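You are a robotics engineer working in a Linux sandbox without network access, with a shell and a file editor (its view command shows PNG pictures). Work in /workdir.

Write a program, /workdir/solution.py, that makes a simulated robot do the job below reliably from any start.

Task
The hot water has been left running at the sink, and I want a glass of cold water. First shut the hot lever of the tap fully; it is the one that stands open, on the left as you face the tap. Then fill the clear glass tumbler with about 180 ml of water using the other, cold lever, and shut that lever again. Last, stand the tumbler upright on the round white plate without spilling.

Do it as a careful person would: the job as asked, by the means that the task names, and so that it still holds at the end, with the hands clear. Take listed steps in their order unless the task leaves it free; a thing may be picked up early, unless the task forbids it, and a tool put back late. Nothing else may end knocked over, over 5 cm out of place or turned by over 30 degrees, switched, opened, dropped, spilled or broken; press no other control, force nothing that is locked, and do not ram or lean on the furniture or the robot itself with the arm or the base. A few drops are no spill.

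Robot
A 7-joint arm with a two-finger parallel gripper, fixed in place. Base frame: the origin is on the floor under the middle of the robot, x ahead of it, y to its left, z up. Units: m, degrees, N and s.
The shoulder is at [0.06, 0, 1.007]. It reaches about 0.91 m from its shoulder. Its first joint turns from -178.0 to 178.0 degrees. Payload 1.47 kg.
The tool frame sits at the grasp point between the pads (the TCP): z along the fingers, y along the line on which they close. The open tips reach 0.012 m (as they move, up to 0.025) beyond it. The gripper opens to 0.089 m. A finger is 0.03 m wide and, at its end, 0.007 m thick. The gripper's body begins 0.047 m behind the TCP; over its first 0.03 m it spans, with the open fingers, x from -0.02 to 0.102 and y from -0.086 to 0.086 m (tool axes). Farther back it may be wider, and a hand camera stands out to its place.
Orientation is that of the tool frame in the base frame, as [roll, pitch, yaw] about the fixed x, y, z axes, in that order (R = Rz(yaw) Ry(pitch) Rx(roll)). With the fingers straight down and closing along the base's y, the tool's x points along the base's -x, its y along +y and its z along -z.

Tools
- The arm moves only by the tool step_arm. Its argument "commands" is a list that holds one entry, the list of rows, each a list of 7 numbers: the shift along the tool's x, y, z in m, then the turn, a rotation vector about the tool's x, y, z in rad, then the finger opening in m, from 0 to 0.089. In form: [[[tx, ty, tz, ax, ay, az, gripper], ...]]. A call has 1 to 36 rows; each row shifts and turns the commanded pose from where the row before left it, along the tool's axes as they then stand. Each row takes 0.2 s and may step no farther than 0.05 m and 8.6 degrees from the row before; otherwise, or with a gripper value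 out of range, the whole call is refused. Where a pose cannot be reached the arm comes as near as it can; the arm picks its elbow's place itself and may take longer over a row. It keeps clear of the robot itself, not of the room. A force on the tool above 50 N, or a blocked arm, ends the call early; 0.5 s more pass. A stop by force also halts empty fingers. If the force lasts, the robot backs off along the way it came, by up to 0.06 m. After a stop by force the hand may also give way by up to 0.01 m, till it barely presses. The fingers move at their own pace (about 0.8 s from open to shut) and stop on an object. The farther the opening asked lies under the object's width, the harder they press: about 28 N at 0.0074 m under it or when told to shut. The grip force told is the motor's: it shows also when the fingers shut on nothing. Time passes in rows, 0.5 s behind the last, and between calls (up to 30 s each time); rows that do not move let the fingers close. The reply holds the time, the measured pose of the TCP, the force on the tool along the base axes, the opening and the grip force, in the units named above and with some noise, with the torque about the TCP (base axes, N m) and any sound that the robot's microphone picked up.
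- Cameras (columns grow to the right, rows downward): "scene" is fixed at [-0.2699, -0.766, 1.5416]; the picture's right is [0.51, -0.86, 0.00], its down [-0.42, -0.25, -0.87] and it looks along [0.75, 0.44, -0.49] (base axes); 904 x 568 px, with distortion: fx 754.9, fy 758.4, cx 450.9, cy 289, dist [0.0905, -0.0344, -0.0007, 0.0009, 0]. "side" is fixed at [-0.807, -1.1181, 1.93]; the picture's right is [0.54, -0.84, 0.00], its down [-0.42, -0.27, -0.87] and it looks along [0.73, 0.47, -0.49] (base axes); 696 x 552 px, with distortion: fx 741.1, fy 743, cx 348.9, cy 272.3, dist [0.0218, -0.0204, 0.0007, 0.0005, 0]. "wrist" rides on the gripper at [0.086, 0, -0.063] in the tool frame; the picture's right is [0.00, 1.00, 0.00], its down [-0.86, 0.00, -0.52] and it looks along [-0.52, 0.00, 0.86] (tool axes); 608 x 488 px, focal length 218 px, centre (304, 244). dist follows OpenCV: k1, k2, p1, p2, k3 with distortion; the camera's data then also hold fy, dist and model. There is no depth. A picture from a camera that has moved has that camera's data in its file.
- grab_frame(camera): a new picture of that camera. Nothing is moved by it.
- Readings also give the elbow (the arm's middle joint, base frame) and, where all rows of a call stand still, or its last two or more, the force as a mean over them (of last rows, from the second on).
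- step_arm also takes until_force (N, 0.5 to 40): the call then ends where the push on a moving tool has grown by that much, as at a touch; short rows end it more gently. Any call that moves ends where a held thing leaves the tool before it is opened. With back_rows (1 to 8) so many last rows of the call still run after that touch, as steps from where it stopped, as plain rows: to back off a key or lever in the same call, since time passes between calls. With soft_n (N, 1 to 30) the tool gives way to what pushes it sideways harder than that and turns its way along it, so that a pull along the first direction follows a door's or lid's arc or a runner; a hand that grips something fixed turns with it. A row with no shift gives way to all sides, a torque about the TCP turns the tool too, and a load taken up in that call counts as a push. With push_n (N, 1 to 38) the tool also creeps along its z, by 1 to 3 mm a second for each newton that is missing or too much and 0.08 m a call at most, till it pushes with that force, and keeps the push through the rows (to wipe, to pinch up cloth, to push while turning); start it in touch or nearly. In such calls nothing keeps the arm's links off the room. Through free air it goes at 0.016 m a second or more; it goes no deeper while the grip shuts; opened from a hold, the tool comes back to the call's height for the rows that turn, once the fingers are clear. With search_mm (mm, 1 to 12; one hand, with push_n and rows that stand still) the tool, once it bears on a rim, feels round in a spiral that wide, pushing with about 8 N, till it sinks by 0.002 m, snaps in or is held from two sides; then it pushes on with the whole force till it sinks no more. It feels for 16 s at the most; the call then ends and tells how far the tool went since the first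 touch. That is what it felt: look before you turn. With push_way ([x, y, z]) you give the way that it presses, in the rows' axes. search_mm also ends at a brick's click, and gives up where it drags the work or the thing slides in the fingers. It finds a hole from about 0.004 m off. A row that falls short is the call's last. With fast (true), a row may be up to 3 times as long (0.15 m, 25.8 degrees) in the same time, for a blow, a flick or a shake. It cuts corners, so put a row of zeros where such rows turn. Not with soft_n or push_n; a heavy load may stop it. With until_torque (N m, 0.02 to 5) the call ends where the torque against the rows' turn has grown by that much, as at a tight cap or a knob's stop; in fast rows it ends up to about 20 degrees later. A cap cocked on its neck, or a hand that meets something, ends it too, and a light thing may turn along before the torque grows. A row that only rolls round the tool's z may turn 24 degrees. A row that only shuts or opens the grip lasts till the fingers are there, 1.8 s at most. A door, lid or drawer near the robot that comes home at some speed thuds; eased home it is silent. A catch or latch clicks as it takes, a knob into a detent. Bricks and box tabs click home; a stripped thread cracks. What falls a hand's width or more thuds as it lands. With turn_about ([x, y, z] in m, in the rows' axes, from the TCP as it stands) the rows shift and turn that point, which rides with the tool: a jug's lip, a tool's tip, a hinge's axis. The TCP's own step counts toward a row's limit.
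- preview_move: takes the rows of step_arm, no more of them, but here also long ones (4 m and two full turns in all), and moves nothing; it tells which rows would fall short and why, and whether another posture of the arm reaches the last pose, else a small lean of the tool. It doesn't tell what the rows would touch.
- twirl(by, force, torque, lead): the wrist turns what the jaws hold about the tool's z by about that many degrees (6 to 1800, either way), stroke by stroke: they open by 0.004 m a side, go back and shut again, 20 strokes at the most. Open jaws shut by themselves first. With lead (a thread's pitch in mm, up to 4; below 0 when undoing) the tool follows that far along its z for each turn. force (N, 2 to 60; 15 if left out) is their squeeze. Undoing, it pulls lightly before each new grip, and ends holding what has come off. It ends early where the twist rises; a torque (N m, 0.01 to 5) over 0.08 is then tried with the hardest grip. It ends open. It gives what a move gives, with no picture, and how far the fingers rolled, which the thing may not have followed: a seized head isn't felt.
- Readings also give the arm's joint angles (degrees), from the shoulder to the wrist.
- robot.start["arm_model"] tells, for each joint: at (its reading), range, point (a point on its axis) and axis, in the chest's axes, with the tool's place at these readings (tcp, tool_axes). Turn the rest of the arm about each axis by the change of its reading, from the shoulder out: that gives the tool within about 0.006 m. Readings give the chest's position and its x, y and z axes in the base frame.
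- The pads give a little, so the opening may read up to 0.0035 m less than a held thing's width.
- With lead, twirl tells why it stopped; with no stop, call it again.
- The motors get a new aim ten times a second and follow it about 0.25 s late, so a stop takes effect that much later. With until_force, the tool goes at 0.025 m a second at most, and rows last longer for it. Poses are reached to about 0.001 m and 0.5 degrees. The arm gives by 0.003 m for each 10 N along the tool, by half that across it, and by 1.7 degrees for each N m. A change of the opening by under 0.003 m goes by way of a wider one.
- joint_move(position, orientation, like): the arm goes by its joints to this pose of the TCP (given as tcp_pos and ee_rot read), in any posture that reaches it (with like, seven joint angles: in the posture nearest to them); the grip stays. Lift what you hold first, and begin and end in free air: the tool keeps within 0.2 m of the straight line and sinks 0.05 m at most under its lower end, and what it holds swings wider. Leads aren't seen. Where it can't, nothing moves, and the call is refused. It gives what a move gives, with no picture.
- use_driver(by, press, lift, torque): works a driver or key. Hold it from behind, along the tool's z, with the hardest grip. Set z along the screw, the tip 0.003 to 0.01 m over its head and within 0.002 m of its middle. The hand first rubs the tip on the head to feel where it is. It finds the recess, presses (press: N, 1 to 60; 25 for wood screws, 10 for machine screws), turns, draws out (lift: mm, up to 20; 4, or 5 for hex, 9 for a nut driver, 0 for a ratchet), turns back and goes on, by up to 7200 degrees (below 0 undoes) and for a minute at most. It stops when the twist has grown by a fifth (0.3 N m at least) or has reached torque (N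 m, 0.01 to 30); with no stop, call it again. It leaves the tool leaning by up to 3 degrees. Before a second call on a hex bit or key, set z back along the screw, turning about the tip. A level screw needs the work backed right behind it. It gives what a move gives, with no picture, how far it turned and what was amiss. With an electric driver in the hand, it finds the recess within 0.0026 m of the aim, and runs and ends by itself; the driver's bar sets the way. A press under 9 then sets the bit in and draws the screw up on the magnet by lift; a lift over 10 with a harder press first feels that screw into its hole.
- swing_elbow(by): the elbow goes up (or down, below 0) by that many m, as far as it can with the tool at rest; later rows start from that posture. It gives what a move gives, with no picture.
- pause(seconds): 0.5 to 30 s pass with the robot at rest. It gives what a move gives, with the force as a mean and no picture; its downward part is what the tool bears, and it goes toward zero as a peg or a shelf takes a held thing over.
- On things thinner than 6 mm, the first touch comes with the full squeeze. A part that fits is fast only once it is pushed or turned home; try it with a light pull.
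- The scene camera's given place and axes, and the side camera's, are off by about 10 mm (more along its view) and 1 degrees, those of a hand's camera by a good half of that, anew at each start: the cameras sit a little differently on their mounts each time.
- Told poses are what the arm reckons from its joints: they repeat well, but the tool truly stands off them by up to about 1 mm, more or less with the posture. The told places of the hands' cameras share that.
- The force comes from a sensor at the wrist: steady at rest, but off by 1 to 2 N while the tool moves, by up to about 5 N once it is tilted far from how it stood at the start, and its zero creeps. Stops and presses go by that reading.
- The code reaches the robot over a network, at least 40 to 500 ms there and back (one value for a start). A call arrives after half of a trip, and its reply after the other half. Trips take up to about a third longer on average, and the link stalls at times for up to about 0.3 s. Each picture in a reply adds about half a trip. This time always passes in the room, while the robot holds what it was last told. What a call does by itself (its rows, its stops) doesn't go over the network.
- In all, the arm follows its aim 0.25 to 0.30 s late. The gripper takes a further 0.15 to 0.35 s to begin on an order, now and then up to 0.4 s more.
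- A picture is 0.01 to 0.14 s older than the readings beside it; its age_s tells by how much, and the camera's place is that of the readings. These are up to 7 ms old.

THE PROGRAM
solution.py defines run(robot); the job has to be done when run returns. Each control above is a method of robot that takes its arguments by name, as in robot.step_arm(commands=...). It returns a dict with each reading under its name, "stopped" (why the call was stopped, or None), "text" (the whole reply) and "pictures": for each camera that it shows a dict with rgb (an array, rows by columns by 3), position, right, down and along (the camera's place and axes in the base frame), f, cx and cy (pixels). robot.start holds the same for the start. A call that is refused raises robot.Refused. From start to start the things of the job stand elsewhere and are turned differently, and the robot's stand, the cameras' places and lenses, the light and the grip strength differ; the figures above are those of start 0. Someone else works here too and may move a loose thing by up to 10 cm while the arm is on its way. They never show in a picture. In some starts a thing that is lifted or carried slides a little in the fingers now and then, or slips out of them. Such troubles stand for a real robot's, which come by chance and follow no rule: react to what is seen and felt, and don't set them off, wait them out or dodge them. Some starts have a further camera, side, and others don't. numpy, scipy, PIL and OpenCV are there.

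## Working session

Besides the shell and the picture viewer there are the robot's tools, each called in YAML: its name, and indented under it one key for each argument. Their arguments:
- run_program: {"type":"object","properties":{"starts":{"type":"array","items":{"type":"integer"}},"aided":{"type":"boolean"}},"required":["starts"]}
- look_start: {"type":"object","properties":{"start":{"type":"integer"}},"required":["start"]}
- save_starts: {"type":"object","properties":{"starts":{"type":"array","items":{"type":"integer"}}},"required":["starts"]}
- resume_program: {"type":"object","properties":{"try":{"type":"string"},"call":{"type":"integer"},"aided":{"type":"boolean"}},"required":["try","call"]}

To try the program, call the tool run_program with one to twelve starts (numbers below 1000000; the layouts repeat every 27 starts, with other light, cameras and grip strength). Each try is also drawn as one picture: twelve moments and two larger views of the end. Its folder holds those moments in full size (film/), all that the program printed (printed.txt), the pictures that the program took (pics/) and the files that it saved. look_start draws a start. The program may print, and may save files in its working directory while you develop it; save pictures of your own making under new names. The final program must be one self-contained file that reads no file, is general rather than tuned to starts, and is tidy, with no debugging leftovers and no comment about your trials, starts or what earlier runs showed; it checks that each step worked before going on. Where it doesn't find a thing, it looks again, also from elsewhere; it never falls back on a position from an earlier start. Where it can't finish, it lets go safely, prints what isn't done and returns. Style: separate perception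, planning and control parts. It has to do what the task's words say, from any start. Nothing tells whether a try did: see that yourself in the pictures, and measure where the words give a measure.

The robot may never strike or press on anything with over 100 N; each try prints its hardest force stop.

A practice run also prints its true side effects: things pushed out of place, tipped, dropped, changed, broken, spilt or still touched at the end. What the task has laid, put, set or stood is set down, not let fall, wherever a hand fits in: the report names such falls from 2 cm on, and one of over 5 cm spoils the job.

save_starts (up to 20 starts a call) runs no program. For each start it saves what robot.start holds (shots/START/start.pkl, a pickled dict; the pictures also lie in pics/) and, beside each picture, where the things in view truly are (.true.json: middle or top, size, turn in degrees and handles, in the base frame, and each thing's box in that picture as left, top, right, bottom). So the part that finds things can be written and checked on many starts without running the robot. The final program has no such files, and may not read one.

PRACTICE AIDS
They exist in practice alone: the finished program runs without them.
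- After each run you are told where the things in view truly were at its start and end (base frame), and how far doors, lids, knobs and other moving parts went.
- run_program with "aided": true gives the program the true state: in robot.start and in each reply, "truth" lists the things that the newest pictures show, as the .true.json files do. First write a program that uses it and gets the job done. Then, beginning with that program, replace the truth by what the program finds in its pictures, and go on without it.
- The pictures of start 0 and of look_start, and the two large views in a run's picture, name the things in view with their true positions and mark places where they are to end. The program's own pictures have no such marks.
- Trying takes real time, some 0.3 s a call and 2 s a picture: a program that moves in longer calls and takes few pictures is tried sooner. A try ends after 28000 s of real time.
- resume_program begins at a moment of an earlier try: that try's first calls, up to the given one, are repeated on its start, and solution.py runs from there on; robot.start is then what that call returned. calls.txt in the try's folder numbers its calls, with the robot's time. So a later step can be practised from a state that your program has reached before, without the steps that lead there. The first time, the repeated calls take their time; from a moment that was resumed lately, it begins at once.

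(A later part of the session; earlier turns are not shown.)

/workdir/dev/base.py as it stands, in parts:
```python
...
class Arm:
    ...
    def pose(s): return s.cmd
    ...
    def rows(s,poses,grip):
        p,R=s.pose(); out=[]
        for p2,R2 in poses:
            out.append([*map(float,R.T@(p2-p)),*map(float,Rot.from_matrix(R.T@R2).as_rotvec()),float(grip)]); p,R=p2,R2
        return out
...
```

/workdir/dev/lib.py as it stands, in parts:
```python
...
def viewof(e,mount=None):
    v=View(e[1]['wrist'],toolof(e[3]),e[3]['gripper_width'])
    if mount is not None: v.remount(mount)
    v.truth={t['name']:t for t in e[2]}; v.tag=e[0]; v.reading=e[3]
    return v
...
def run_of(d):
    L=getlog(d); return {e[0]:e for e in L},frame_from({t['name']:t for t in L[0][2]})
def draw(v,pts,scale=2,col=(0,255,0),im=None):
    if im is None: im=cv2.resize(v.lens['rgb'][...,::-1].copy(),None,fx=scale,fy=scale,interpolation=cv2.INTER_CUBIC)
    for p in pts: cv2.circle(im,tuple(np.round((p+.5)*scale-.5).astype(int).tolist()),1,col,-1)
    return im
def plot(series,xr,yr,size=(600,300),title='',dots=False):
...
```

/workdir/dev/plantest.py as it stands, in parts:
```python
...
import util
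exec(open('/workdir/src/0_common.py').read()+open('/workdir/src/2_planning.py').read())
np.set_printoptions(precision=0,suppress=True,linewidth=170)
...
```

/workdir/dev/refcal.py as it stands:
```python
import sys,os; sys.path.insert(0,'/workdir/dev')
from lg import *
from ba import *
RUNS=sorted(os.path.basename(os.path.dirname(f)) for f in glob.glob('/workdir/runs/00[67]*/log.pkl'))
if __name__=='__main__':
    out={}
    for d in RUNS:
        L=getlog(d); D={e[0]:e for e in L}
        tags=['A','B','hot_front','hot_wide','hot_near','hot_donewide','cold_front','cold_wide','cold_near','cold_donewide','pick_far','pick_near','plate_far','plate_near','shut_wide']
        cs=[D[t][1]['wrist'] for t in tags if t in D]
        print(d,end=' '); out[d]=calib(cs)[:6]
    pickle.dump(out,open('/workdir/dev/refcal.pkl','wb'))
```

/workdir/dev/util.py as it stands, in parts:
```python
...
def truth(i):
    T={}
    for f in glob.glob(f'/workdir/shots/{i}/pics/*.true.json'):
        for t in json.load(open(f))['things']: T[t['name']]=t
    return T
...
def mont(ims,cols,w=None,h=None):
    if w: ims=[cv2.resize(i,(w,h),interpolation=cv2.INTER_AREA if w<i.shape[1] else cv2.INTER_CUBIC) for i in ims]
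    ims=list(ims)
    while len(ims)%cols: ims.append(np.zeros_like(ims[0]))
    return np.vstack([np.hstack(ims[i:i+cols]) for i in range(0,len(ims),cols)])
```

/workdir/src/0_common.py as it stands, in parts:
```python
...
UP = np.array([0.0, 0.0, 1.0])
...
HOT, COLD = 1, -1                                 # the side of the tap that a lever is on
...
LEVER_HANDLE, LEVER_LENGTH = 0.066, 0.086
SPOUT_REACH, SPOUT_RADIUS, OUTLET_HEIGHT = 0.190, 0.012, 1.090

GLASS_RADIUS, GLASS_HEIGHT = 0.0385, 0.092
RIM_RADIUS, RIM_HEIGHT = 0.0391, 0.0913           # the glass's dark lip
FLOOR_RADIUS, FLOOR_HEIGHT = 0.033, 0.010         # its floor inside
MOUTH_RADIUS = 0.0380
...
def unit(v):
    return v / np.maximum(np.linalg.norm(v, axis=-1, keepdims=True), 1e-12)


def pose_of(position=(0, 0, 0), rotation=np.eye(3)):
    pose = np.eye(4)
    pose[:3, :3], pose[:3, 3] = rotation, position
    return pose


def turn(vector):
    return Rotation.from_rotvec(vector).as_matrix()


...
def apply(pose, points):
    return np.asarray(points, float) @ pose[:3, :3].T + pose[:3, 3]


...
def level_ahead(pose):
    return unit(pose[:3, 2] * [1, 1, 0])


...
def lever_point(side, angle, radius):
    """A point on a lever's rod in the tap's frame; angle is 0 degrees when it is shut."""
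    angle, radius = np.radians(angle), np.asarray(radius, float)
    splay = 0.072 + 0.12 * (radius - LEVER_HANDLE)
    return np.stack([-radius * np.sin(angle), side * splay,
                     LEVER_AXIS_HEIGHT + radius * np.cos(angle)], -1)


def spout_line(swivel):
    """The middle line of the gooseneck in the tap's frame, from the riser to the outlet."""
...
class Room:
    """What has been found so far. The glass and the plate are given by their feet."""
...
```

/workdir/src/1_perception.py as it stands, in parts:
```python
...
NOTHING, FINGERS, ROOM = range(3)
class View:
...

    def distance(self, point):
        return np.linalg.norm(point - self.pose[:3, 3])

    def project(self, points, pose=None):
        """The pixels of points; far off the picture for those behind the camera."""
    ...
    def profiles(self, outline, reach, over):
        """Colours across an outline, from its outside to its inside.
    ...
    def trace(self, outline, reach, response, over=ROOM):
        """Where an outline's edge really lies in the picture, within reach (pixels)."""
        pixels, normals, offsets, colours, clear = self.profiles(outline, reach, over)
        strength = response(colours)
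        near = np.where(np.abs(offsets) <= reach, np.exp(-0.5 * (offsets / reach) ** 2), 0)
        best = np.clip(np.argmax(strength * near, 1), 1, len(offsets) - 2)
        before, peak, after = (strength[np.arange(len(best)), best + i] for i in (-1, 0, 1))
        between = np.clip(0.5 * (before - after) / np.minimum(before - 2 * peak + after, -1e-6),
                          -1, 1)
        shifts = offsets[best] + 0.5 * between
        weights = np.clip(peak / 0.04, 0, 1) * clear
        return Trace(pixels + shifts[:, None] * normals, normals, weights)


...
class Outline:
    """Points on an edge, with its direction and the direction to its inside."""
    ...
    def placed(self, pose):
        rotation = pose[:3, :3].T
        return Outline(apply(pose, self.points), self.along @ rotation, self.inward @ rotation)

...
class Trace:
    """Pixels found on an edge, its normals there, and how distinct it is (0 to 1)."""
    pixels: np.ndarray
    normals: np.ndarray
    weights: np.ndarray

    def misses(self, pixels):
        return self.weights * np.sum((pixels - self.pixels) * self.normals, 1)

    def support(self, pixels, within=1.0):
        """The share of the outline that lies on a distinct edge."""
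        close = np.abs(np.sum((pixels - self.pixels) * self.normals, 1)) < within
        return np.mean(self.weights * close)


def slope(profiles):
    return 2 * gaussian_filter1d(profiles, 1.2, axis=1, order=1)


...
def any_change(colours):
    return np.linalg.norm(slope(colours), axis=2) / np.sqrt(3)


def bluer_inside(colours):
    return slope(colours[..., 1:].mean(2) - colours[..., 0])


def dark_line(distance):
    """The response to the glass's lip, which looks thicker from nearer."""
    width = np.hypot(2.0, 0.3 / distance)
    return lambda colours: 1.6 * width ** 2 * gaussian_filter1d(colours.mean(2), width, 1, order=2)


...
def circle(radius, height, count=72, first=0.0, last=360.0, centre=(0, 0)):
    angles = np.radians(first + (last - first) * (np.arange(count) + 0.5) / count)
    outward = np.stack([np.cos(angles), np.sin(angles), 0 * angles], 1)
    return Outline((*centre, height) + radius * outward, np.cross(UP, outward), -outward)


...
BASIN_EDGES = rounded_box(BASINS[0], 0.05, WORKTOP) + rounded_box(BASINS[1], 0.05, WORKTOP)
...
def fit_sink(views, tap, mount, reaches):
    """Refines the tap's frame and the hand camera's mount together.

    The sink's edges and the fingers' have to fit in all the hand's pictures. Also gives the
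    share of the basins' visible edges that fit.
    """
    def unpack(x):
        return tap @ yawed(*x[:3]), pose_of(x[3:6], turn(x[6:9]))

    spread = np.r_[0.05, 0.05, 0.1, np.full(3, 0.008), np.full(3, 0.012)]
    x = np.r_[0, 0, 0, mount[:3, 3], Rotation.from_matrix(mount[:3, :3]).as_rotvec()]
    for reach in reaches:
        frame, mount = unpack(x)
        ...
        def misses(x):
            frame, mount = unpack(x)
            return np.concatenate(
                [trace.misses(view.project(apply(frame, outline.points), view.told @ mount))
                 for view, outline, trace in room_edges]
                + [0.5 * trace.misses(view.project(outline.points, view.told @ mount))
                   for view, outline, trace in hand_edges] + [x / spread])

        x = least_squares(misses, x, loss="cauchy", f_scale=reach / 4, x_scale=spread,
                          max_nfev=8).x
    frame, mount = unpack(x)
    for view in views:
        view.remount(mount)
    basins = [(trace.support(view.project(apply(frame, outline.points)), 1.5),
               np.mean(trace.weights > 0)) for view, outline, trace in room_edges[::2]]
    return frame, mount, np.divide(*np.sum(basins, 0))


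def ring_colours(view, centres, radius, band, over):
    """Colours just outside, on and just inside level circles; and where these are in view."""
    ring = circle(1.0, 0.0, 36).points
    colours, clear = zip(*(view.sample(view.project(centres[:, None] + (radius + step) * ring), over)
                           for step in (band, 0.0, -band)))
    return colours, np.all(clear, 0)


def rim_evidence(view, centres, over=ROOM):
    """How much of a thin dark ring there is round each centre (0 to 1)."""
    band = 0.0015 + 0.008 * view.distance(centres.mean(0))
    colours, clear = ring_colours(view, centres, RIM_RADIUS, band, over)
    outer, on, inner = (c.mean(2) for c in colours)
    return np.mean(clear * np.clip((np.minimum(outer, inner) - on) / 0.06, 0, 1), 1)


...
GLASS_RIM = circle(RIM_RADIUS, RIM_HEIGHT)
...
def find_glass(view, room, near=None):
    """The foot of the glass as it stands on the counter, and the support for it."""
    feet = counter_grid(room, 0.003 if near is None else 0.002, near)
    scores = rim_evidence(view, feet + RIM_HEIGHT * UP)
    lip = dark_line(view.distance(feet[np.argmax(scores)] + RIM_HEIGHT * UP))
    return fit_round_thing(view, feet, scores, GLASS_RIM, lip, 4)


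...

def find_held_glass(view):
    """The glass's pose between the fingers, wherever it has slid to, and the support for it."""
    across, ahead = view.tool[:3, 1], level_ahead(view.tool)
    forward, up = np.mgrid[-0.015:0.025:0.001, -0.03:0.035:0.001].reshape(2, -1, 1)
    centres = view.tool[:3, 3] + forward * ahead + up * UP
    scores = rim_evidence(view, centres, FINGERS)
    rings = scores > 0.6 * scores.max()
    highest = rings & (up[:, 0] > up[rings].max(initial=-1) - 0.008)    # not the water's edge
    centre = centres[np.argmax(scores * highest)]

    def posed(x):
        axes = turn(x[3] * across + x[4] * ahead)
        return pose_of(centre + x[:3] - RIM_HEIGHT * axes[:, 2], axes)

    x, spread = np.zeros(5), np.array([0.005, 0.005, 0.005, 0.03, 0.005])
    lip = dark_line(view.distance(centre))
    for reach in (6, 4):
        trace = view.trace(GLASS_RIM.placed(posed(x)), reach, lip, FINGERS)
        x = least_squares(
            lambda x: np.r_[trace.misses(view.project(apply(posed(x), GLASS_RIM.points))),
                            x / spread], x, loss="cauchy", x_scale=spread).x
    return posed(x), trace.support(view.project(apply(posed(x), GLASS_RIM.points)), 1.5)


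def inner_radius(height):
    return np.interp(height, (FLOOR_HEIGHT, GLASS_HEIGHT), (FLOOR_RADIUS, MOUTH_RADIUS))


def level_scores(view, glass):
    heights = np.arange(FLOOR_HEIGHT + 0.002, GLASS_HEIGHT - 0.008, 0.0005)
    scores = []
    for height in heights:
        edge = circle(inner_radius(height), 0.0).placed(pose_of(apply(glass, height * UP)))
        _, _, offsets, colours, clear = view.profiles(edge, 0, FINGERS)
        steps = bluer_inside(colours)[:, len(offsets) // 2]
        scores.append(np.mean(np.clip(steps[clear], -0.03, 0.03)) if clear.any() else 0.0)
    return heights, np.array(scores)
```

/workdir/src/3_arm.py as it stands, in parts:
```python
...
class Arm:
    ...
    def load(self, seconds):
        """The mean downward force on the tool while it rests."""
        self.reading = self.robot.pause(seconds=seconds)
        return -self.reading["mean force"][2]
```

```bash
cd /workdir; python3 - <<'E'
p='src/1_perception.py'; s=open(p).read()
s=s.replace('''    def distance(self, point):
        return np.linalg.norm(point - self.pose[:3, 3])
''','''    def scale(self, point):
        """Pixels to the metre at that point."""
        return self.lens["f"] / np.linalg.norm(point - self.pose[:3, 3])
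''')
s=s.replace('''def dark_line(distance):
    """The response to the glass's lip, which looks thicker from nearer."""
    width = np.hypot(2.0, 0.3 / distance)''','''def dark_line(scale):
    """The response to the glass's lip, as thick as it looks at that scale."""
    width = np.hypot(2.0, 0.0014 * scale)''')
s=s.replace("0.0015 + 0.008 * view.distance(centres.mean(0))","0.0015 + 1.7 / view.scale(centres.mean(0))")
s=s.replace("dark_line(view.distance(feet","dark_line(view.scale(feet")
i=s.index("def find_held_glass"); j=s.index("def inner_radius")
s=s[:i]+'''def fit_held_glass(view, centre):
    """Fits the pose of the glass to a ring about that centre. Also gives its support."""
    def posed(x):
        axes = turn(x[3] * view.tool[:3, 1] + x[4] * level_ahead(view.tool))
        return pose_of(centre + x[:3] - RIM_HEIGHT * axes[:, 2], axes)

    def pixels(x):
        return view.project(apply(posed(x), GLASS_RIM.points))

    x, spread, scale = np.zeros(5), np.array([0.005, 0.005, 0.005, 0.03, 0.005]), view.scale(centre)
    for reach in (0.0025 * scale, 0.0015 * scale):
        trace = view.trace(GLASS_RIM.placed(posed(x)), reach, dark_line(scale), FINGERS)
        x = least_squares(lambda x: np.r_[trace.misses(pixels(x)), x / spread], x,
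                          loss="cauchy", x_scale=spread, max_nfev=15).x
    return posed(x), trace.support(pixels(x), 0.0007 * scale)


def find_held_glass(view):
    """The glass's pose between the fingers, wherever it has slid to; None if it is not there.

    The highest good ring is the lip; the water's edge makes a lower one.
    """
    for top in np.arange(0.032, -0.03, -0.012):
        forward, up = np.mgrid[-0.015:0.025:0.001, top - 0.012:top:0.001].reshape(2, -1, 1)
        centres = view.tool[:3, 3] + forward * level_ahead(view.tool) + up * UP
        glass, support = fit_held_glass(view, centres[np.argmax(rim_evidence(view, centres, FINGERS))])
        if support > 0.6:
            return glass, support
    return None,0


'''+s[j:]
open(p,'w').write(s)
E
cd dev; cat > t_held.py <<'E'
from lib import *
import time,re
FIT=pickle.load(open('fit.pkl','rb')); rows=[]
for n,d in enumerate(RUNS):
    D,M=run_of(d); F,m=FIT[d]; t0=time.time(); o=[]
    W={}
    for l in open(f'/workdir/runs/{d}/printed.txt'):
        k=re.match(r'(\w+) .* F \[(.*?)\]',l)
        if k: W.setdefault(k[1],[]).append(-float(k[2].split(',')[2]))
    for t in D:
        if not(t.startswith('fill') or t in('pick_in','pick_up','park_over','park_open','pick2_up','plate_over','plate_open')): continue
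        v=viewof(D[t],m); g,s=find_held_glass(v)
        tr=v.truth.get('tumbler')
        if g is None: o.append(f'{t}:None({tr and tr["tilt"]})'); continue
        c=apply(g,[0,0,.046]); err=(c-tr['centre'])*1000
        h,sc=level_scores(v,g); i=sc.argmax()
        o.append(f"{t[-4:]}:s{s:.2f} e{np.linalg.norm(err):.0f} {1000*h[i]:.1f}/{sc.max()*1000:.0f}")
        if t.startswith('fill') and t!='fill0' and sc.max()>.008: rows.append((n,1000*h[i],(W[t][0]-W['w0'][0])*102,0))
        if t=='pick2_up' and sc.max()>.008: rows.append((n,1000*h[i],(W['weigh'][1]-W['tare'][1]-W['weigh'][0]+W['tare'][0])*102,1)); o.append(f"[empty {W['weigh'][0]-W['tare'][0]:.2f} full {W['weigh'][1]-W['tare'][1]:.2f}]")
    print(d,v.lens['f'],v.image.shape,' '.join(o))
R=np.array(rows); np.save('lv.npy',R)
for k in (0,1):
    r=R[R[:,3]==k]; print(k,np.polyfit(r[:,1],r[:,2],1), np.std(np.polyval(np.polyfit(r[:,1],r[:,2],1),r[:,1])-r[:,2]))
print(R[R[:,3]==1])
hh=np.arange(10,85.); V=np.cumsum(np.pi*(1000*inner_radius(hh/1000))**2)/1000
cv2.imwrite('/workdir/v/p.png',np.hstack([plot([(hh,V)]+[(R[(R[:,0]==n)&(R[:,3]==0),1],R[(R[:,0]==n)&(R[:,3]==0),2]) for n in range(12) if ((R[:,0]==n)&(R[:,3]==0)).any()],(10,80),(0,280),(700,600)),plot([(hh,V),(R[R[:,3]==1,1],R[R[:,3]==1,2])],(10,80),(0,280),(700,600),dots=True)]))
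E
python3 t_held.py
```

```text
006_start16 218.1 (488, 608, 3) k_in:s0.69 e2 36.0/3 k_up:s0.75 e1 26.5/4 ill0:s0.77 e2 66.5/1 ill1:s0.75 e1 28.5/13 ill2:s0.71 e1 43.0/13 ill3:s0.71 e1 57.5/21 over:s0.75 e3 57.5/24 open:s0.72 e2 57.0/30 2_up:s0.72 e3 57.5/25 [empty 2.85 full 4.49] over:s0.79 e2 56.5/28 open:s0.79 e2 57.0/23
006_start3 218.1 (488, 608, 3) k_in:s1.00 e2 83.0/1 k_up:s0.96 e2 12.0/1 ill0:s1.00 e2 83.0/-1 ill1:s0.95 e2 27.5/19 ill2:s0.96 e2 39.5/26 ill3:s0.95 e2 51.5/27 ill4:s0.94 e2 62.5/26 over:s0.96 e3 63.0/28 open:s1.00 e2 63.0/28 2_up:s0.97 e2 63.0/28 [empty 2.70 full 4.37] over:s0.99 e2 62.5/25 open:s1.00 e3 62.5/22
007_start0 218.1 (488, 608, 3) k_in:s0.85 e1 62.0/0 k_up:s0.79 e1 79.5/0 ill0:s0.88 e2 78.0/-1 ill1:s0.85 e1 28.5/12 ill2:s0.84 e2 42.0/21 ill3:s0.83 e2 54.5/24 over:s0.87 e1 54.5/25 open:s0.88 e1 54.5/24 2_up:s0.81 e1 54.0/23 [empty 2.57 full 4.46] over:s0.83 e2 54.0/17 open:s0.85 e2 54.0/18
007_start11 218.1 (488, 608, 3) k_in:s0.96 e2 82.0/1 k_up:s0.93 e2 83.0/2 ill0:s0.99 e2 39.5/2 ill1:s0.97 e2 27.0/14 ill2:s0.97 e2 39.0/27 ill3:s0.97 e1 51.0/27 ill4:s0.94 e1 62.0/27 over:s0.94 e2 62.0/27 open:s0.99 e2 62.0/27 2_up:s0.97 e2 62.0/27 [empty 2.87 full 4.66] over:s1.00 e2 61.5/24 open:s1.00 e2 62.0/22
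007_start13 218.1 (488, 608, 3) k_in:s1.00 e3 61.5/0 k_up:s0.96 e3 12.0/3 ill0:s0.97 e2 53.0/0 ill1:s0.92 e2 29.0/19 ill2:s0.93 e2 41.5/25 ill3:s0.93 e2 54.0/26 ill4:s0.93 e2 66.5/25 over:s0.97 e3 66.5/27 open:s1.00 e3 66.5/27 2_up:s0.97 e3 66.5/28 [empty 2.60 full 4.68] over:s0.99 e3 66.5/19 open:s0.99 e3 66.5/15
007_start2 218.1 (488, 608, 3) k_in:s0.96 e1 60.0/2 k_up:s0.94 e1 78.0/1 fill0:None(87)
007_start20 218.1 (488, 608, 3) k_in:s1.00 e2 60.5/1 k_up:s0.96 e2 76.5/0 ill0:s1.00 e2 56.0/2 ill1:s0.96 e2 25.5/11 ill2:s0.96 e2 36.5/22 ill3:s0.99 e2 47.5/24 ill4:s0.96 e2 57.5/26 over:s0.96 e2 57.5/28 open:s1.00 e2 57.0/27 2_up:s0.97 e2 57.5/27 [empty 2.79 full 4.57] over:s0.97 e2 57.5/22 open:s0.99 e2 57.5/22
007_start22 218.1 (488, 608, 3) k_in:s0.70 e4 32.5/2 k_up:s0.93 e2 50.0/2 ill0:s1.00 e3 38.0/2 ill1:s0.99 e3 31.0/21 ill2:s0.94 e3 46.0/26 ill3:s0.96 e2 60.5/29 over:s0.96 e3 60.5/30 open:s1.00 e3 60.5/30 2_up:s0.96 e3 60.5/30 [empty 2.67 full 4.52] over:s0.99 e4 60.0/26 open:s0.99 e4 60.0/29
007_start24 218.1 (488, 608, 3) k_in:s1.00 e1 16.0/1 k_up:s0.93 e1 14.5/6 ill0:s1.00 e2 55.0/2 ill1:s0.99 e1 26.0/11 ill2:s0.99 e2 37.5/18 ill3:s0.98 e2 48.5/21 ill4:s0.97 e2 59.5/25 over:s1.00 e2 59.0/30 open:s1.00 e1 59.5/28 2_up:s0.99 e1 59.0/30 [empty 2.63 full 4.39] over:s1.00 e1 58.5/29 open:s0.99 e1 59.0/26
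007_start5 218.1 (488, 608, 3) k_in:s0.92 e3 13.0/-1 k_up:s0.93 e2 12.0/5 ill0:s0.93 e3 65.0/-2 ill1:s0.89 e3 27.0/16 ill2:s0.83 e5 36.5/6 ill3:s0.78 e5 49.0/6 ill4:s0.94 e3 62.5/19 ill5:s0.91 e4 74.0/16 ill6:s0.76 e6 83.5/6 park_over:None(0) park_open:None(0) pick2_up:None(0) plate_over:None(0) plate_open:None(0)
007_start7 218.1 (488, 608, 3) k_in:s0.97 e3 37.5/1 k_up:s0.89 e2 15.0/3 ill0:s0.97 e2 73.0/2 ill1:s0.96 e2 25.0/24 ill2:s0.96 e2 34.0/25 ill3:s0.96 e2 44.0/26 ill4:s0.60 e14 12.0/5 ill5:s0.92 e3 62.0/24 ill6:s0.92 e3 71.0/21 park_over:None(56) park_open:None(87) pick2_up:None(87) plate_over:None(87) plate_open:None(87)
007_start9 218.1 (488, 608, 3) k_in:s1.00 e2 58.5/1 k_up:s0.96 e2 50.0/1 ill0:s0.97 e1 45.5/2 ill1:s1.00 e1 24.5/17 ill2:s0.99 e1 33.5/23 ill3:s1.00 e1 42.5/24 ill4:s0.97 e1 51.5/26 ill5:s0.97 e1 59.5/26 over:s1.00 e2 60.0/28 open:s0.99 e2 60.0/29 2_up:s0.94 e2 60.0/27 [empty 2.62 full 4.55] over:s0.99 e2 59.5/20 open:s0.99 e2 60.0/18
0 [ 2.6471 -7.8971] 49.139801725527114
1 [  1.3454 105.0276] 12.174662695369907
[[  0.    57.5  167.28   1.  ]
 [  1.    63.   170.34   1.  ]
 [  2.    54.   192.78   1.  ]
 [  3.    62.   182.58   1.  ]
 [  4.    66.5  212.16   1.  ]
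 [  6.    57.5  181.56   1.  ]
 [  7.    60.5  188.7    1.  ]
 [  8.    59.   179.52   1.  ]
 [ 11.    60.   196.86   1.  ]]
```

View /workdir/v/p.png

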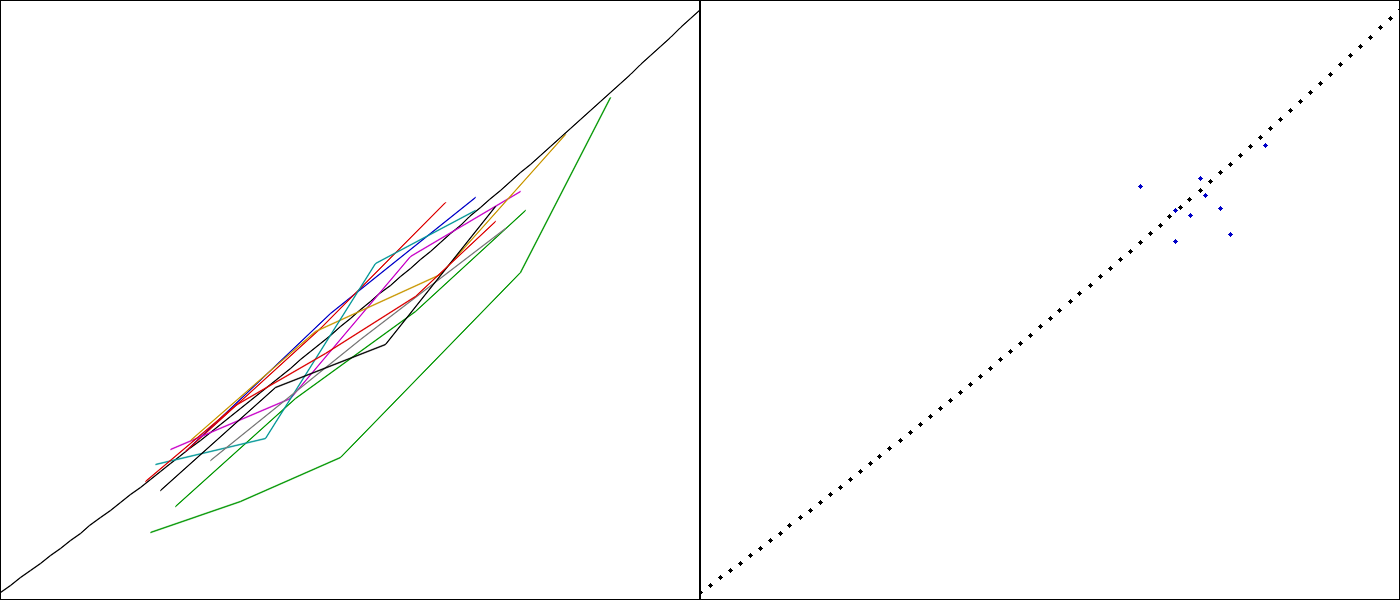

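```bash
cd /workdir; python3 - <<'E'
p='src/1_perception.py'; s=open(p).read()
s=s.replace("return Trace(pixels + shifts[:, None] * normals, normals, weights)","return Trace(pixels + shifts[:, None] * normals, normals, weights, np.mean(clear))")
s=s.replace('''    """Pixels found on an edge, its normals there, and how distinct it is (0 to 1)."""
    pixels: np.ndarray
    normals: np.ndarray
    weights: np.ndarray
''','''    """Pixels found on an edge, its normals, how distinct it is (0 to 1), and the share in view."""
    pixels: np.ndarray
    normals: np.ndarray
    weights: np.ndarray
    in_view: float
''')
s=s.replace('''    def support(self, pixels, within=1.0):
        """The share of the outline that lies on a distinct edge."""
        close = np.abs(np.sum((pixels - self.pixels) * self.normals, 1)) < within
        return np.mean(self.weights * close)
''','''    def support(self, pixels, within):
        """The share of the outline that lies on a distinct edge. A third of it may be hidden."""
        close = np.abs(np.sum((pixels - self.pixels) * self.normals, 1)) < within
        return np.mean(self.weights * close) / max(self.in_view, 0.67)
''')
s=s.replace('''    basins = [(trace.support(view.project(apply(frame, outline.points)), 1.5),
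               np.mean(trace.weights > 0)) for view, outline, trace in room_edges[::2]]
    return frame, mount, np.divide(*np.sum(basins, 0))
''','''    return frame, mount, max(trace.support(view.project(apply(frame, outline.points)), 1.5)
                             for view, outline, trace in room_edges if outline is BASIN_EDGES)
''')
s=s.replace("share of the basins' visible edges that fit.","support for the basins in the best of them.")
s=s.replace('''def bluer_inside(colours):
    return slope(colours[..., 1:].mean(2) - colours[..., 0])
''','''def blueness(colours):
    return colours[..., 1:].mean(-1) - colours[..., 0]


def bluer_inside(colours):
    return 2 * slope(blueness(colours))
''')
s=s.replace("if support > 0.6:","if support > 0.75:")
i=s.index("def inner_radius")
s=s[:i]+'''def inner_radius(height):
    return np.interp(height, (FLOOR_HEIGHT, GLASS_HEIGHT), (FLOOR_RADIUS, MOUTH_RADIUS))


def water_volume(view, glass):
    """The millilitres in the held glass, from the bluish edge of the water; None if none shows."""
    ahead = level_ahead(view.tool)
    heights, forward = np.mgrid[FLOOR_HEIGHT + 0.004:GLASS_HEIGHT - 0.005:0.001,
                                -0.003:0.0031:0.001].reshape(2, -1, 1)
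    (outer, _, inner), clear = ring_colours(view, apply(glass, heights * UP) + forward * ahead,
                                            inner_radius(heights)[..., None], 0.001, FINGERS)
    best = np.argmax(np.mean(clear * np.clip(blueness(inner - outer), -0.05, 0.05), 1))

    def edge(x):
        return circle(inner_radius(x[2]), 0.0).placed(
            pose_of(apply(glass, x[2] * UP) + (*x[:2], 0)))

    x = np.r_[forward[best] * ahead[:2], heights[best]]
    for reach in (3, 2):
        trace = view.trace(edge(x), reach, bluer_inside, FINGERS)
        x = least_squares(lambda x: trace.misses(view.project(edge(x).points)), x,
                          loss="cauchy", x_scale=0.001, max_nfev=15).x
    low, high = FLOOR_RADIUS, inner_radius(x[2])
    volume = 1e6 * np.pi / 3 * (x[2] - FLOOR_HEIGHT) * (low ** 2 + low * high + high ** 2)
    return volume, trace.support(view.project(edge(x).points), 1.0), x


def tube_evidence(view, line, radii):
    """How distinct both sides of a shiny tube are, if this is its middle line (0 to 1)."""
    along = unit(np.gradient(line, axis=0))
    aside = unit(np.cross(along, line - view.pose[:3, 3]))
    sides = (Outline(line + radii * aside, along, -aside) + Outline(line - radii * aside, along, aside))
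    _, _, offsets, colours, clear = view.profiles(sides, 0, ROOM)
    edges = any_change(colours)[:, np.abs(offsets) <= 1].max(1)
    return np.mean(clear * np.clip(edges / 0.08, 0, 1))


def lever_scores(views, room, side):
    angles, radii = np.arange(-6.0, 80.0), np.linspace(0.025, LEVER_LENGTH - 0.002, 20)
    thickness = np.interp(radii, (0.02, LEVER_LENGTH), ROD_RADII)[:, None]
    return angles, np.array([[tube_evidence(view, apply(room.tap, lever_point(side, angle, radii)), thickness)
               for angle in angles] for view in views])


def swivel_scores(views, room):
    angles = np.arange(-60.0, 60.1)
    return angles, np.array([[tube_evidence(view, apply(room.tap, spout_line(angle)[15:]), SPOUT_RADIUS)
               for angle in angles] for view in views])
'''
open(p,'w').write(s)
p='src/0_common.py'; s=open(p).read()
s=s.replace("SPOUT_REACH, SPOUT_RADIUS","ROD_RADII = (0.0045, 0.0065)                      # at a lever's root and at its tip\nSPOUT_REACH, SPOUT_RADIUS",1)
open(p,'w').write(s)
E
cd dev; cat > t_held.py <<'E'
from lib import *
FIT=pickle.load(open('fit.pkl','rb')); rows=[]
for n,d in enumerate(RUNS):
    D,M=run_of(d); F,m=FIT[d]; o=[]
    for t in D:
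        if not(t.startswith('fill') or t in('pick_in','pick_up','park_over','pick2_up','plate_over')): continue
        v=viewof(D[t],m); g,s=find_held_glass(v)
        tr=v.truth.get('tumbler')
        if g is None: o.append(f'{t}:None({tr and tr["tilt"]})'); continue
        c=apply(g,[0,0,.046]); err=(c-tr['centre'])*1000
        V,su,x=water_volume(v,g)
        o.append(f"{t[-4:]}:s{s:.2f} e{np.linalg.norm(err):.0f} {V:.0f}/{su:.2f}")
    print(d,' '.join(o))
E
python3 t_held.py
cat > t_lev.py <<'E'
from lib import *
FIT=pickle.load(open('fit.pkl','rb')); ims=[]
for n,d in enumerate(RUNS):
    D,M=run_of(d); F,m=FIT[d]; room=Room(F); o=[]
    for side,name,tags in ((HOT,'hot tap',('A','B','hot_front','hot_wide','hot_near','hot_done','hot_donewide','cold_front')),(COLD,'cold tap',('B','cold_front','cold_wide','cold_done','cold_donewide','shut_front','shut_wide','shut_done','shut_donewide'))):
        o=[]; S=[]
        for t in tags:
            if t not in D: continue
            v=viewof(D[t],m); a,sc=lever_scores([v],room,side); tr=v.truth.get(name,{}).get('now',np.nan); i=sc[0].argmax()
            o.append(f"{t[-6:]} {a[i]-tr:3.0f}/{sc[0,i]:.2f}/{sc[0][abs(a-a[i])>12].max():.2f}"); S.append((a,sc[0]))
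        print(d[4:].ljust(8),' | '.join(o))
        if n<4: ims.append(plot(S,(-6,80),(0,1),title=d+name))
    V=[viewof(D[t],m) for t in ('A','B','hot_front','cold_front')]; a,sc=swivel_scores(V,room); print('      swivel',a[sc.argmax(1)],sc.max(1),a[sc[:3].sum(0).argmax()])
    if n<4: ims.append(plot([(a,x) for x in sc],(-60,60),(0,1),title=d))
cv2.imwrite('/workdir/v/p.png',mont(ims,3,600,300))
E
python3 t_lev.py
```

```text
006_start16 k_in:s0.86 e2 37/0.18 k_up:s0.95 e1 32/0.31 ill0:s0.98 e2 293/0.13 ill1:s0.95 e1 69/0.93 ill2:s0.89 e1 122/0.95 ill3:s0.90 e1 174/0.88 over:s0.92 e3 176/1.00 2_up:s0.90 e3 175/1.00 over:s1.00 e2 172/1.00
006_start3 k_in:s1.00 e2 309/0.26 k_up:s0.96 e2 296/0.18 ill0:s1.00 e2 307/0.38 ill1:s0.95 e2 60/0.97 ill2:s0.96 e2 106/1.00 ill3:s0.95 e2 152/0.98 ill4:s0.94 e2 199/0.99 over:s0.96 e3 199/1.00 2_up:s0.97 e2 198/0.99 over:s0.99 e2 199/1.00
007_start0 k_in:s1.00 e1 317/0.22 k_up:s0.93 e1 269/0.10 ill0:s0.98 e2 312/0.28 ill1:s0.94 e1 67/0.88 ill2:s0.93 e2 117/0.93 ill3:s0.92 e2 166/0.92 over:s1.00 e1 164/1.00 2_up:s0.94 e1 165/1.00 over:s0.95 e2 165/1.00
007_start11 k_in:s0.96 e2 286/0.17 k_up:s0.93 e2 282/0.19 ill0:s0.99 e2 306/0.41 ill1:s0.97 e2 60/0.98 ill2:s0.97 e2 104/1.00 ill3:s0.97 e1 149/0.99 ill4:s0.94 e1 195/0.99 over:s0.94 e2 194/1.00 2_up:s0.97 e2 194/1.00 over:s1.00 e2 194/1.00
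007_start13 k_in:s1.00 e3 331/0.57 k_up:s0.96 e3 327/0.54 ill0:s0.97 e2 314/0.38 ill1:s0.92 e2 65/0.98 ill2:s0.93 e2 113/0.97 ill3:s0.93 e2 163/0.99 ill4:s0.93 e2 214/0.98 over:s0.97 e3 213/0.97 2_up:s0.97 e3 213/1.00 over:s0.99 e3 213/0.98
007_start2 k_in:s0.96 e1 313/0.32 k_up:s0.94 e1 306/0.25 fill0:None(87)
007_start20 k_in:s1.00 e2 306/0.24 k_up:s0.96 e2 305/0.24 ill0:s1.00 e2 307/0.30 ill1:s0.96 e2 54/0.99 ill2:s0.96 e2 94/0.99 ill3:s0.99 e2 135/0.99 ill4:s0.96 e2 177/0.99 over:s0.96 e2 176/0.96 2_up:s0.97 e2 176/1.00 over:s0.97 e2 176/0.95
007_start22 k_in:s0.76 e4 298/0.28 k_up:s0.93 e2 33/0.31 ill0:s1.00 e3 289/0.24 ill1:s0.99 e3 73/0.97 ill2:s0.94 e3 130/0.99 ill3:s0.96 e2 188/0.99 over:s0.96 e3 187/1.00 2_up:s0.96 e3 187/1.00 over:s0.99 e4 187/1.00
007_start24 k_in:s1.00 e1 290/0.20 k_up:s0.93 e1 3/0.70 ill0:s1.00 e2 309/0.37 ill1:s0.99 e1 58/0.97 ill2:s0.99 e2 99/0.98 ill3:s0.98 e2 141/0.97 ill4:s0.97 e2 184/0.97 over:s1.00 e2 182/1.00 2_up:s0.99 e1 182/1.00 over:s1.00 e1 181/1.00
007_start5 k_in:s1.00 e3 244/0.10 k_up:s1.00 e2 303/0.12 ill0:s0.93 e3 234/0.24 ill1:s0.89 e3 64/0.84 ill2:s0.83 e5 110/0.79 ill3:s0.78 e5 156/0.80 ill4:s0.94 e3 200/0.80 ill5:s0.91 e4 248/0.89 ill6:s0.76 e6 301/0.98 park_over:None(0) pick2_up:None(0) plate_over:None(0)
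007_start7 k_in:s0.97 e3 306/0.23 k_up:s0.89 e2 308/0.26 ill0:s0.97 e2 326/0.58 ill1:s0.96 e2 51/0.99 ill2:s0.96 e2 86/1.00 ill3:s0.96 e2 121/1.00 ill4:s0.94 e3 157/0.98 ill5:s0.92 e3 195/0.86 ill6:s0.92 e3 234/0.93 park_over:None(56) pick2_up:None(87) plate_over:None(87)
007_start9 k_in:s1.00 e2 306/0.25 k_up:s0.96 e2 300/0.23 ill0:s0.97 e1 311/0.29 ill1:s1.00 e1 48/0.98 ill2:s0.99 e1 83/0.97 ill3:s1.00 e1 117/0.92 ill4:s0.97 e1 152/0.93 ill5:s0.97 e1 187/0.90 over:s1.00 e2 185/1.00 2_up:s0.94 e2 185/0.99 over:s0.99 e2 186/0.99
start16  A   3/1.00/0.99 | B   1/1.00/0.93 | _front  -4/0.99/0.76 | t_wide  -3/0.98/0.85 | t_near  -4/1.00/0.87 | t_done   0/0.86/0.37 | newide   1/1.00/1.00 | _front  -1/1.00/0.70
start16  B   0/1.00/0.68 | _front   2/1.00/1.00 | d_wide  19/1.00/0.96 | d_done  13/1.00/0.69 | newide  -1/0.99/0.98 | _front  -5/1.00/0.91 | t_wide  -0/1.00/0.95 | t_done   8/0.87/0.47 | newide  -2/0.99/0.97
      swivel [-30. -40. -21.  21.] [0.2726 0.3108 0.2652 0.2753] 0.0
start3   A  -8/0.99/0.76 | B   1/1.00/0.99 | _front -14/0.99/0.81 | t_wide  -9/0.95/0.71 | t_near  -6/1.00/0.62 | t_done  -1/0.98/0.80 | newide  23/1.00/0.99 | _front   1/1.00/0.71
start3   B   1/0.97/0.65 | _front   2/1.00/1.00 | d_wide  20/0.94/0.90 | d_done  -3/1.00/1.00 | newide   1/1.00/0.90 | _front  -5/1.00/1.00 | t_wide  -1/0.97/0.91 | t_done  -0/1.00/0.91 | newide  18/0.97/0.91
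      swivel [-31. -45. -28.  29.] [0.3345 0.3423 0.3131 0.3066] 0.0
start0   A -17/0.90/0.82 | B   0/0.95/0.83 | _front  -5/0.87/0.72 | t_wide  -4/0.88/0.75 | t_near  -2/0.98/0.73 | t_done  -1/0.97/0.66 | newide   1/0.98/0.95 | _front   0/1.00/0.71
start0   B   4/0.98/0.61 | _front  48/1.00/0.99 | d_wide  20/0.90/0.79 | d_done  -1/1.00/0.99 | newide  -1/0.99/0.90 | _front  -6/1.00/0.99 | t_wide   1/0.99/0.90 | t_done   0/0.97/0.70 | newide  27/0.87/0.82
      swivel [-31. -39. -27.  30.] [0.279  0.3515 0.2922 0.2838] -1.0
start11  A  -5/0.94/0.87 | B   1/1.00/0.98 | _front -13/0.97/0.83 | t_wide  -3/0.94/0.81 | t_near  -3/0.92/0.63 | t_done   6/0.96/0.53 | newide  21/1.00/0.98 | _front   0/1.00/0.70
start11  B   1/0.99/0.69 | _front   1/1.00/1.00 | d_wide  -2/0.94/0.93 | d_done  -1/1.00/0.90 | newide  -1/1.00/0.90 | _front  -6/1.00/1.00 | t_wide  -1/1.00/0.89 | t_done   1/0.97/0.72 | newide  28/0.96/0.95
      swivel [  0. -43. -26.  21.] [0.3459 0.3486 0.2814 0.2954] 0.0
start13  A   1/0.88/0.85 | B  -2/0.98/0.88 | _front   4/0.92/0.87 | t_wide -12/0.86/0.61 | t_near  -5/0.91/0.51 | t_done  11/0.90/0.80 | newide  11/0.96/0.93 | _front   3/1.00/0.70
start13  B   1/0.98/0.59 | _front  48/1.00/1.00 | d_wide  17/0.94/0.85 | d_done  -2/1.00/0.92 | newide   0/0.97/0.91 | _front  -5/1.00/1.00 | t_wide   0/0.99/0.88 | t_done   0/0.89/0.60 | newide  -2/0.92/0.91
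      swivel [-24. -42. -28.  20.] [0.3403 0.3312 0.3235 0.3043] -4.0
start2   A   0/0.99/0.87 | B  -2/1.00/0.98 | _front   3/0.99/0.92 | t_wide  -1/0.90/0.80 | t_near  -2/0.97/0.64 | t_done   0/0.95/0.78 | newide   0/1.00/0.99 | _front   1/1.00/0.69
start2   B   2/0.99/0.67 | _front   1/1.00/1.00 | d_wide  19/0.97/0.96 | d_done  -3/0.98/0.94 | newide  -2/1.00/0.93
      swivel [-32. -39. -19.  21.] [0.3426 0.3691 0.3023 0.3108] 0.0
start20  A   2/0.95/0.86 | B   1/0.91/0.81 | _front   2/0.96/0.94 | t_wide -11/0.81/0.48 | t_near  -8/0.92/0.25 | t_done  12/0.90/0.65 | newide  23/0.96/0.95 | _front   4/1.00/0.67
start20  B   2/0.99/0.61 | _front   4/1.00/1.00 | d_wide  28/0.87/0.86 | d_done  -1/1.00/0.90 | newide   2/1.00/0.91 | _front  -4/1.00/1.00 | t_wide   1/0.99/0.89 | t_done   1/0.94/0.75 | newide  -0/0.92/0.87
      swivel [-32. -39. -27.  20.] [0.2867 0.2992 0.2701 0.2587] -1.0
start22  A  -4/0.99/0.92 | B   1/0.97/0.87 | _front   3/1.00/0.90 | t_wide  -4/0.98/0.81 | t_near  -5/0.97/0.59 | t_done   7/0.98/0.43 | newide  -1/1.00/0.99 | _front   3/1.00/0.63
start22  B nan/1.00/0.67 | _front   3/1.00/1.00 | d_wide  24/0.96/0.96 | d_done   4/0.93/0.51 | newide  -2/1.00/0.94 | _front  -5/1.00/0.97 | t_wide  -1/1.00/0.94 | t_done   8/0.96/0.72 | newide  -1/0.97/0.97
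      swivel [-30. -39. -27.  -5.] [0.3183 0.2979 0.2951 0.2502] 0.0
start24  A  13/0.25/0.00 | B   1/0.99/0.97 | _front   3/1.00/0.97 | t_wide   0/0.95/0.90 | t_near  -5/1.00/0.50 | t_done  -2/0.84/0.76 | newide  -1/1.00/1.00 | _front  -1/1.00/0.69
start24  B   1/0.98/0.70 | _front   2/1.00/1.00 | d_wide  24/0.98/0.97 | d_done  -1/1.00/1.00 | newide  -3/1.00/0.95 | _front  -7/1.00/1.00 | t_wide  -3/1.00/0.97 | t_done   4/0.89/0.50 | newide  25/0.99/0.96
      swivel [-60. -49. -28.  30.] [0.0037 0.341  0.3368 0.2915] -28.0
start5   A  -9/0.97/0.75 | B -18/0.98/0.98 | _front   3/0.99/0.98 | t_wide  -9/0.90/0.49 | t_near  -6/0.79/0.32 | t_done   0/0.97/0.80 | newide   1/0.99/0.93 | _front   1/1.00/0.70
start5   B   2/0.99/0.65 | _front  51/1.00/1.00 | d_wide  29/0.97/0.90 | d_done  -3/1.00/0.96 | newide  -2/1.00/0.95 | _front  -5/1.00/0.98 | t_wide  -2/1.00/0.93 | t_done  -2/0.87/0.84 | newide  29/0.97/0.92
      swivel [-34. -42. -27.  27.] [0.3735 0.358  0.3145 0.2761] 0.0
start7   A -17/0.97/0.97 | B   0/1.00/0.96 | _front  -5/0.97/0.77 | t_wide  -4/0.85/0.74 | t_near  -3/0.96/0.63 | t_done  -0/0.96/0.86 | newide  27/1.00/1.00 | _front   2/1.00/0.74
start7   B   1/0.97/0.73 | _front   2/1.00/1.00 | d_wide  19/0.99/0.98 | d_done   1/1.00/0.94 | newide   1/1.00/0.91 | _front   2/1.00/1.00 | t_wide   2/0.97/0.92 | t_done   2/0.98/0.83 | newide   1/0.98/0.98
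      swivel [-32. -43. -27.  30.] [0.2621 0.3321 0.3105 0.2884] 0.0
start9   A  -9/0.97/0.71 | B   0/0.97/0.92 | _front -14/0.96/0.96 | t_wide -17/0.94/0.89 | t_near  -6/0.95/0.71 | t_done   6/0.85/0.27 | newide  21/0.95/0.95 | _front   1/1.00/0.69
start9   B   2/0.99/0.62 | _front  49/1.00/0.99 | d_wide  24/0.92/0.86 | d_done  -2/0.98/0.94 | newide  -0/0.99/0.89 | _front   2/1.00/1.00 | t_wide  18/0.95/0.94 | t_done   4/0.96/0.47 | newide  -1/0.88/0.87
      swivel [-32. -40. -28.  -2.] [0.2944 0.3338 0.3036 0.2902] -1.0
```

View /workdir/v/p.png

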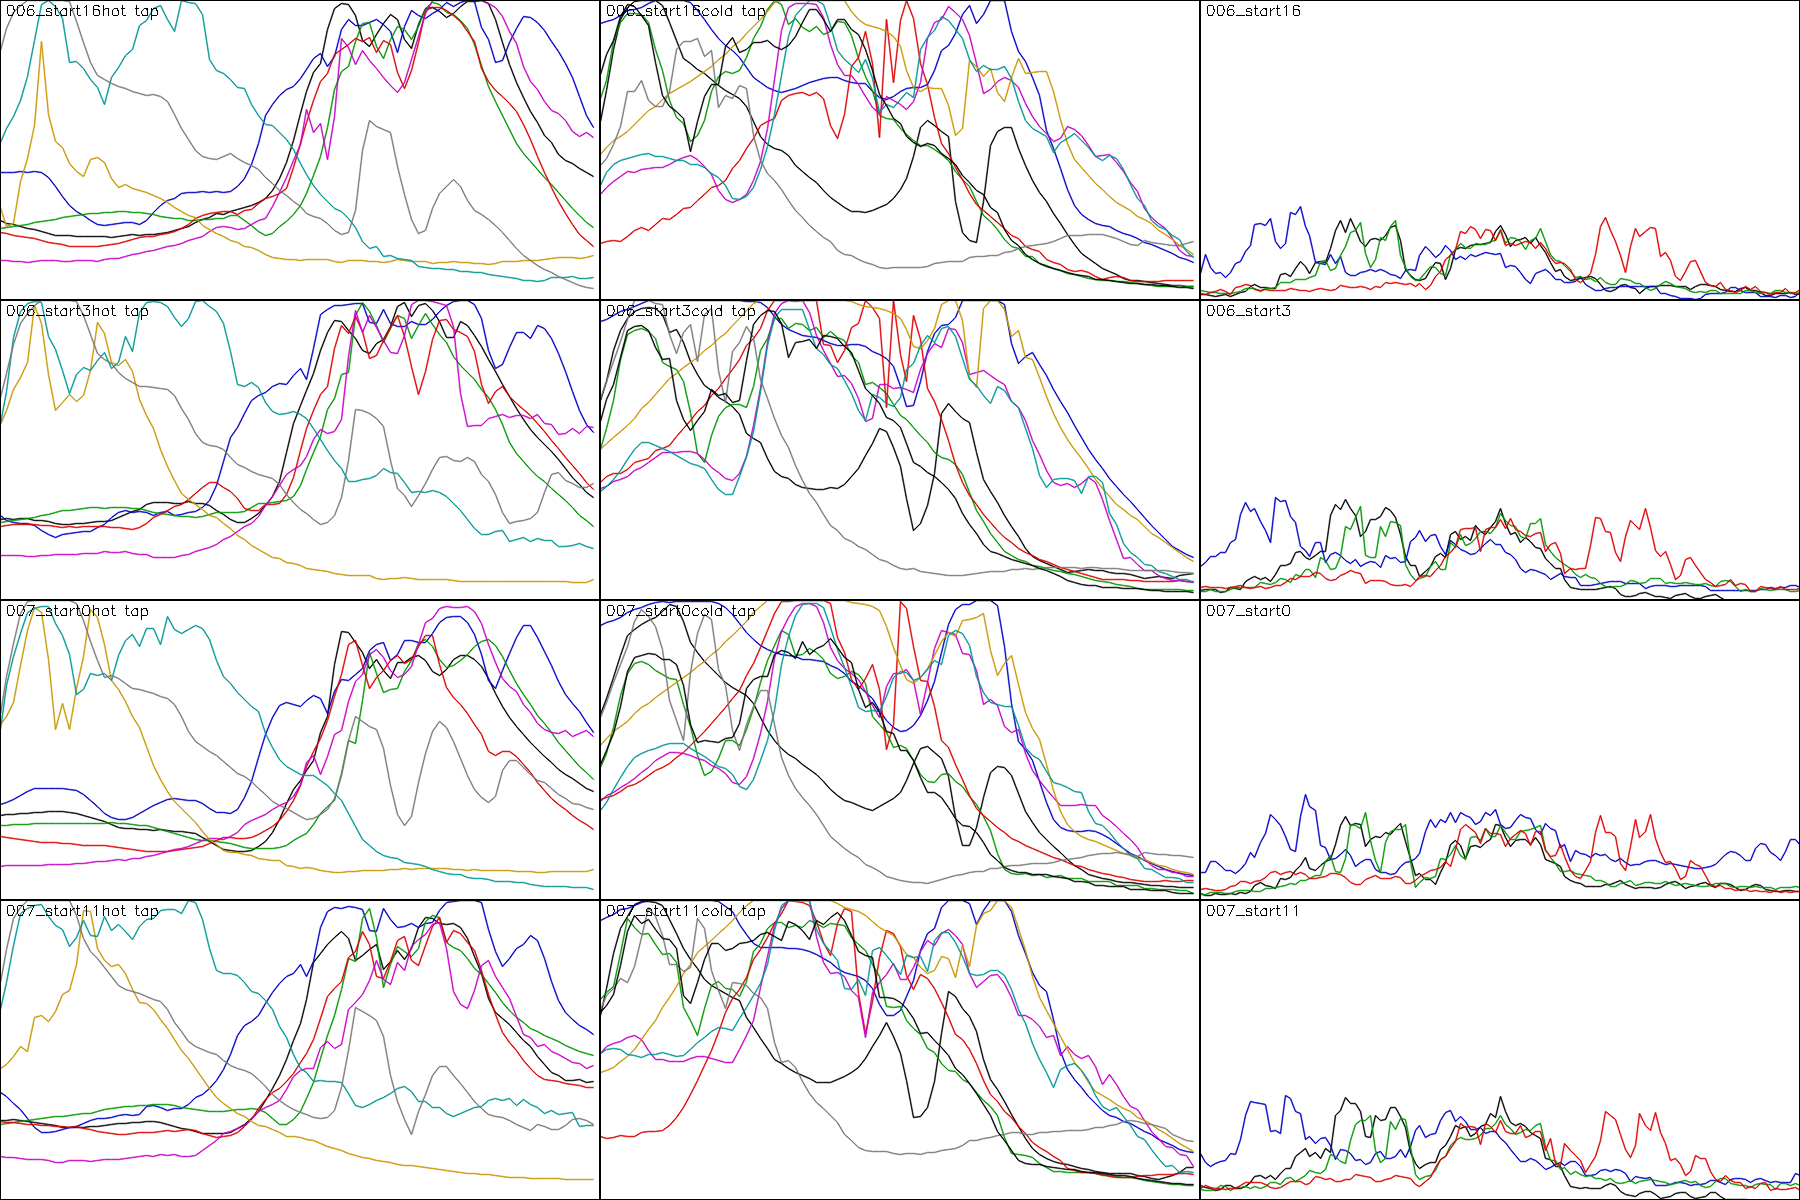

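```bash
cd /workdir/dev; cat > t_z.py <<'E'
from lib import *
FIT=pickle.load(open('fit.pkl','rb')); ims=[]
def sides(view,line,radii):
    along = unit(np.gradient(line, axis=0)); aside = unit(np.cross(along, line - view.pose[:3, 3])); return np.vstack([line+radii*aside,line-radii*aside])
for a in sys.argv[1:]:
    d,tags=a.split(':'); D,M=run_of(d); F,m=FIT[d]; room=Room(F)
    for t in tags.split(','):
        v=viewof(D[t],m); S=3
        im=cv2.resize(v.lens['rgb'][...,::-1].copy(),None,fx=S,fy=S,interpolation=cv2.INTER_CUBIC)
        radii=np.linspace(0.025, LEVER_LENGTH - 0.002, 10); th=np.interp(radii, (0.02, LEVER_LENGTH), ROD_RADII)[:, None]
        for side,n in ((HOT,'hot tap'),(COLD,'cold tap')):
            draw(v,v.project(sides(v,apply(F,lever_point(side,v.truth.get(n,{}).get('now',0),radii)),th)),S,(0,255,0),im)
        draw(v,v.project(sides(v,apply(F,spout_line(0)),SPOUT_RADIUS)),S,(0,0,255),im)
        c=v.project(apply(F,[-.06,0,1.03])); x0=int(np.clip(c[0]-130,0,608-260)); y0=int(np.clip(c[1]-130,0,488-220))
        ims.append(im[y0*S:(y0+220)*S,x0*S:(x0+260)*S])
cv2.imwrite('/workdir/v/p.png',mont(ims,3,660,558))
E
python3 t_z.py 007_start0:A,B,hot_front,hot_done,cold_front,shut_front
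```

```text
(no output)
```

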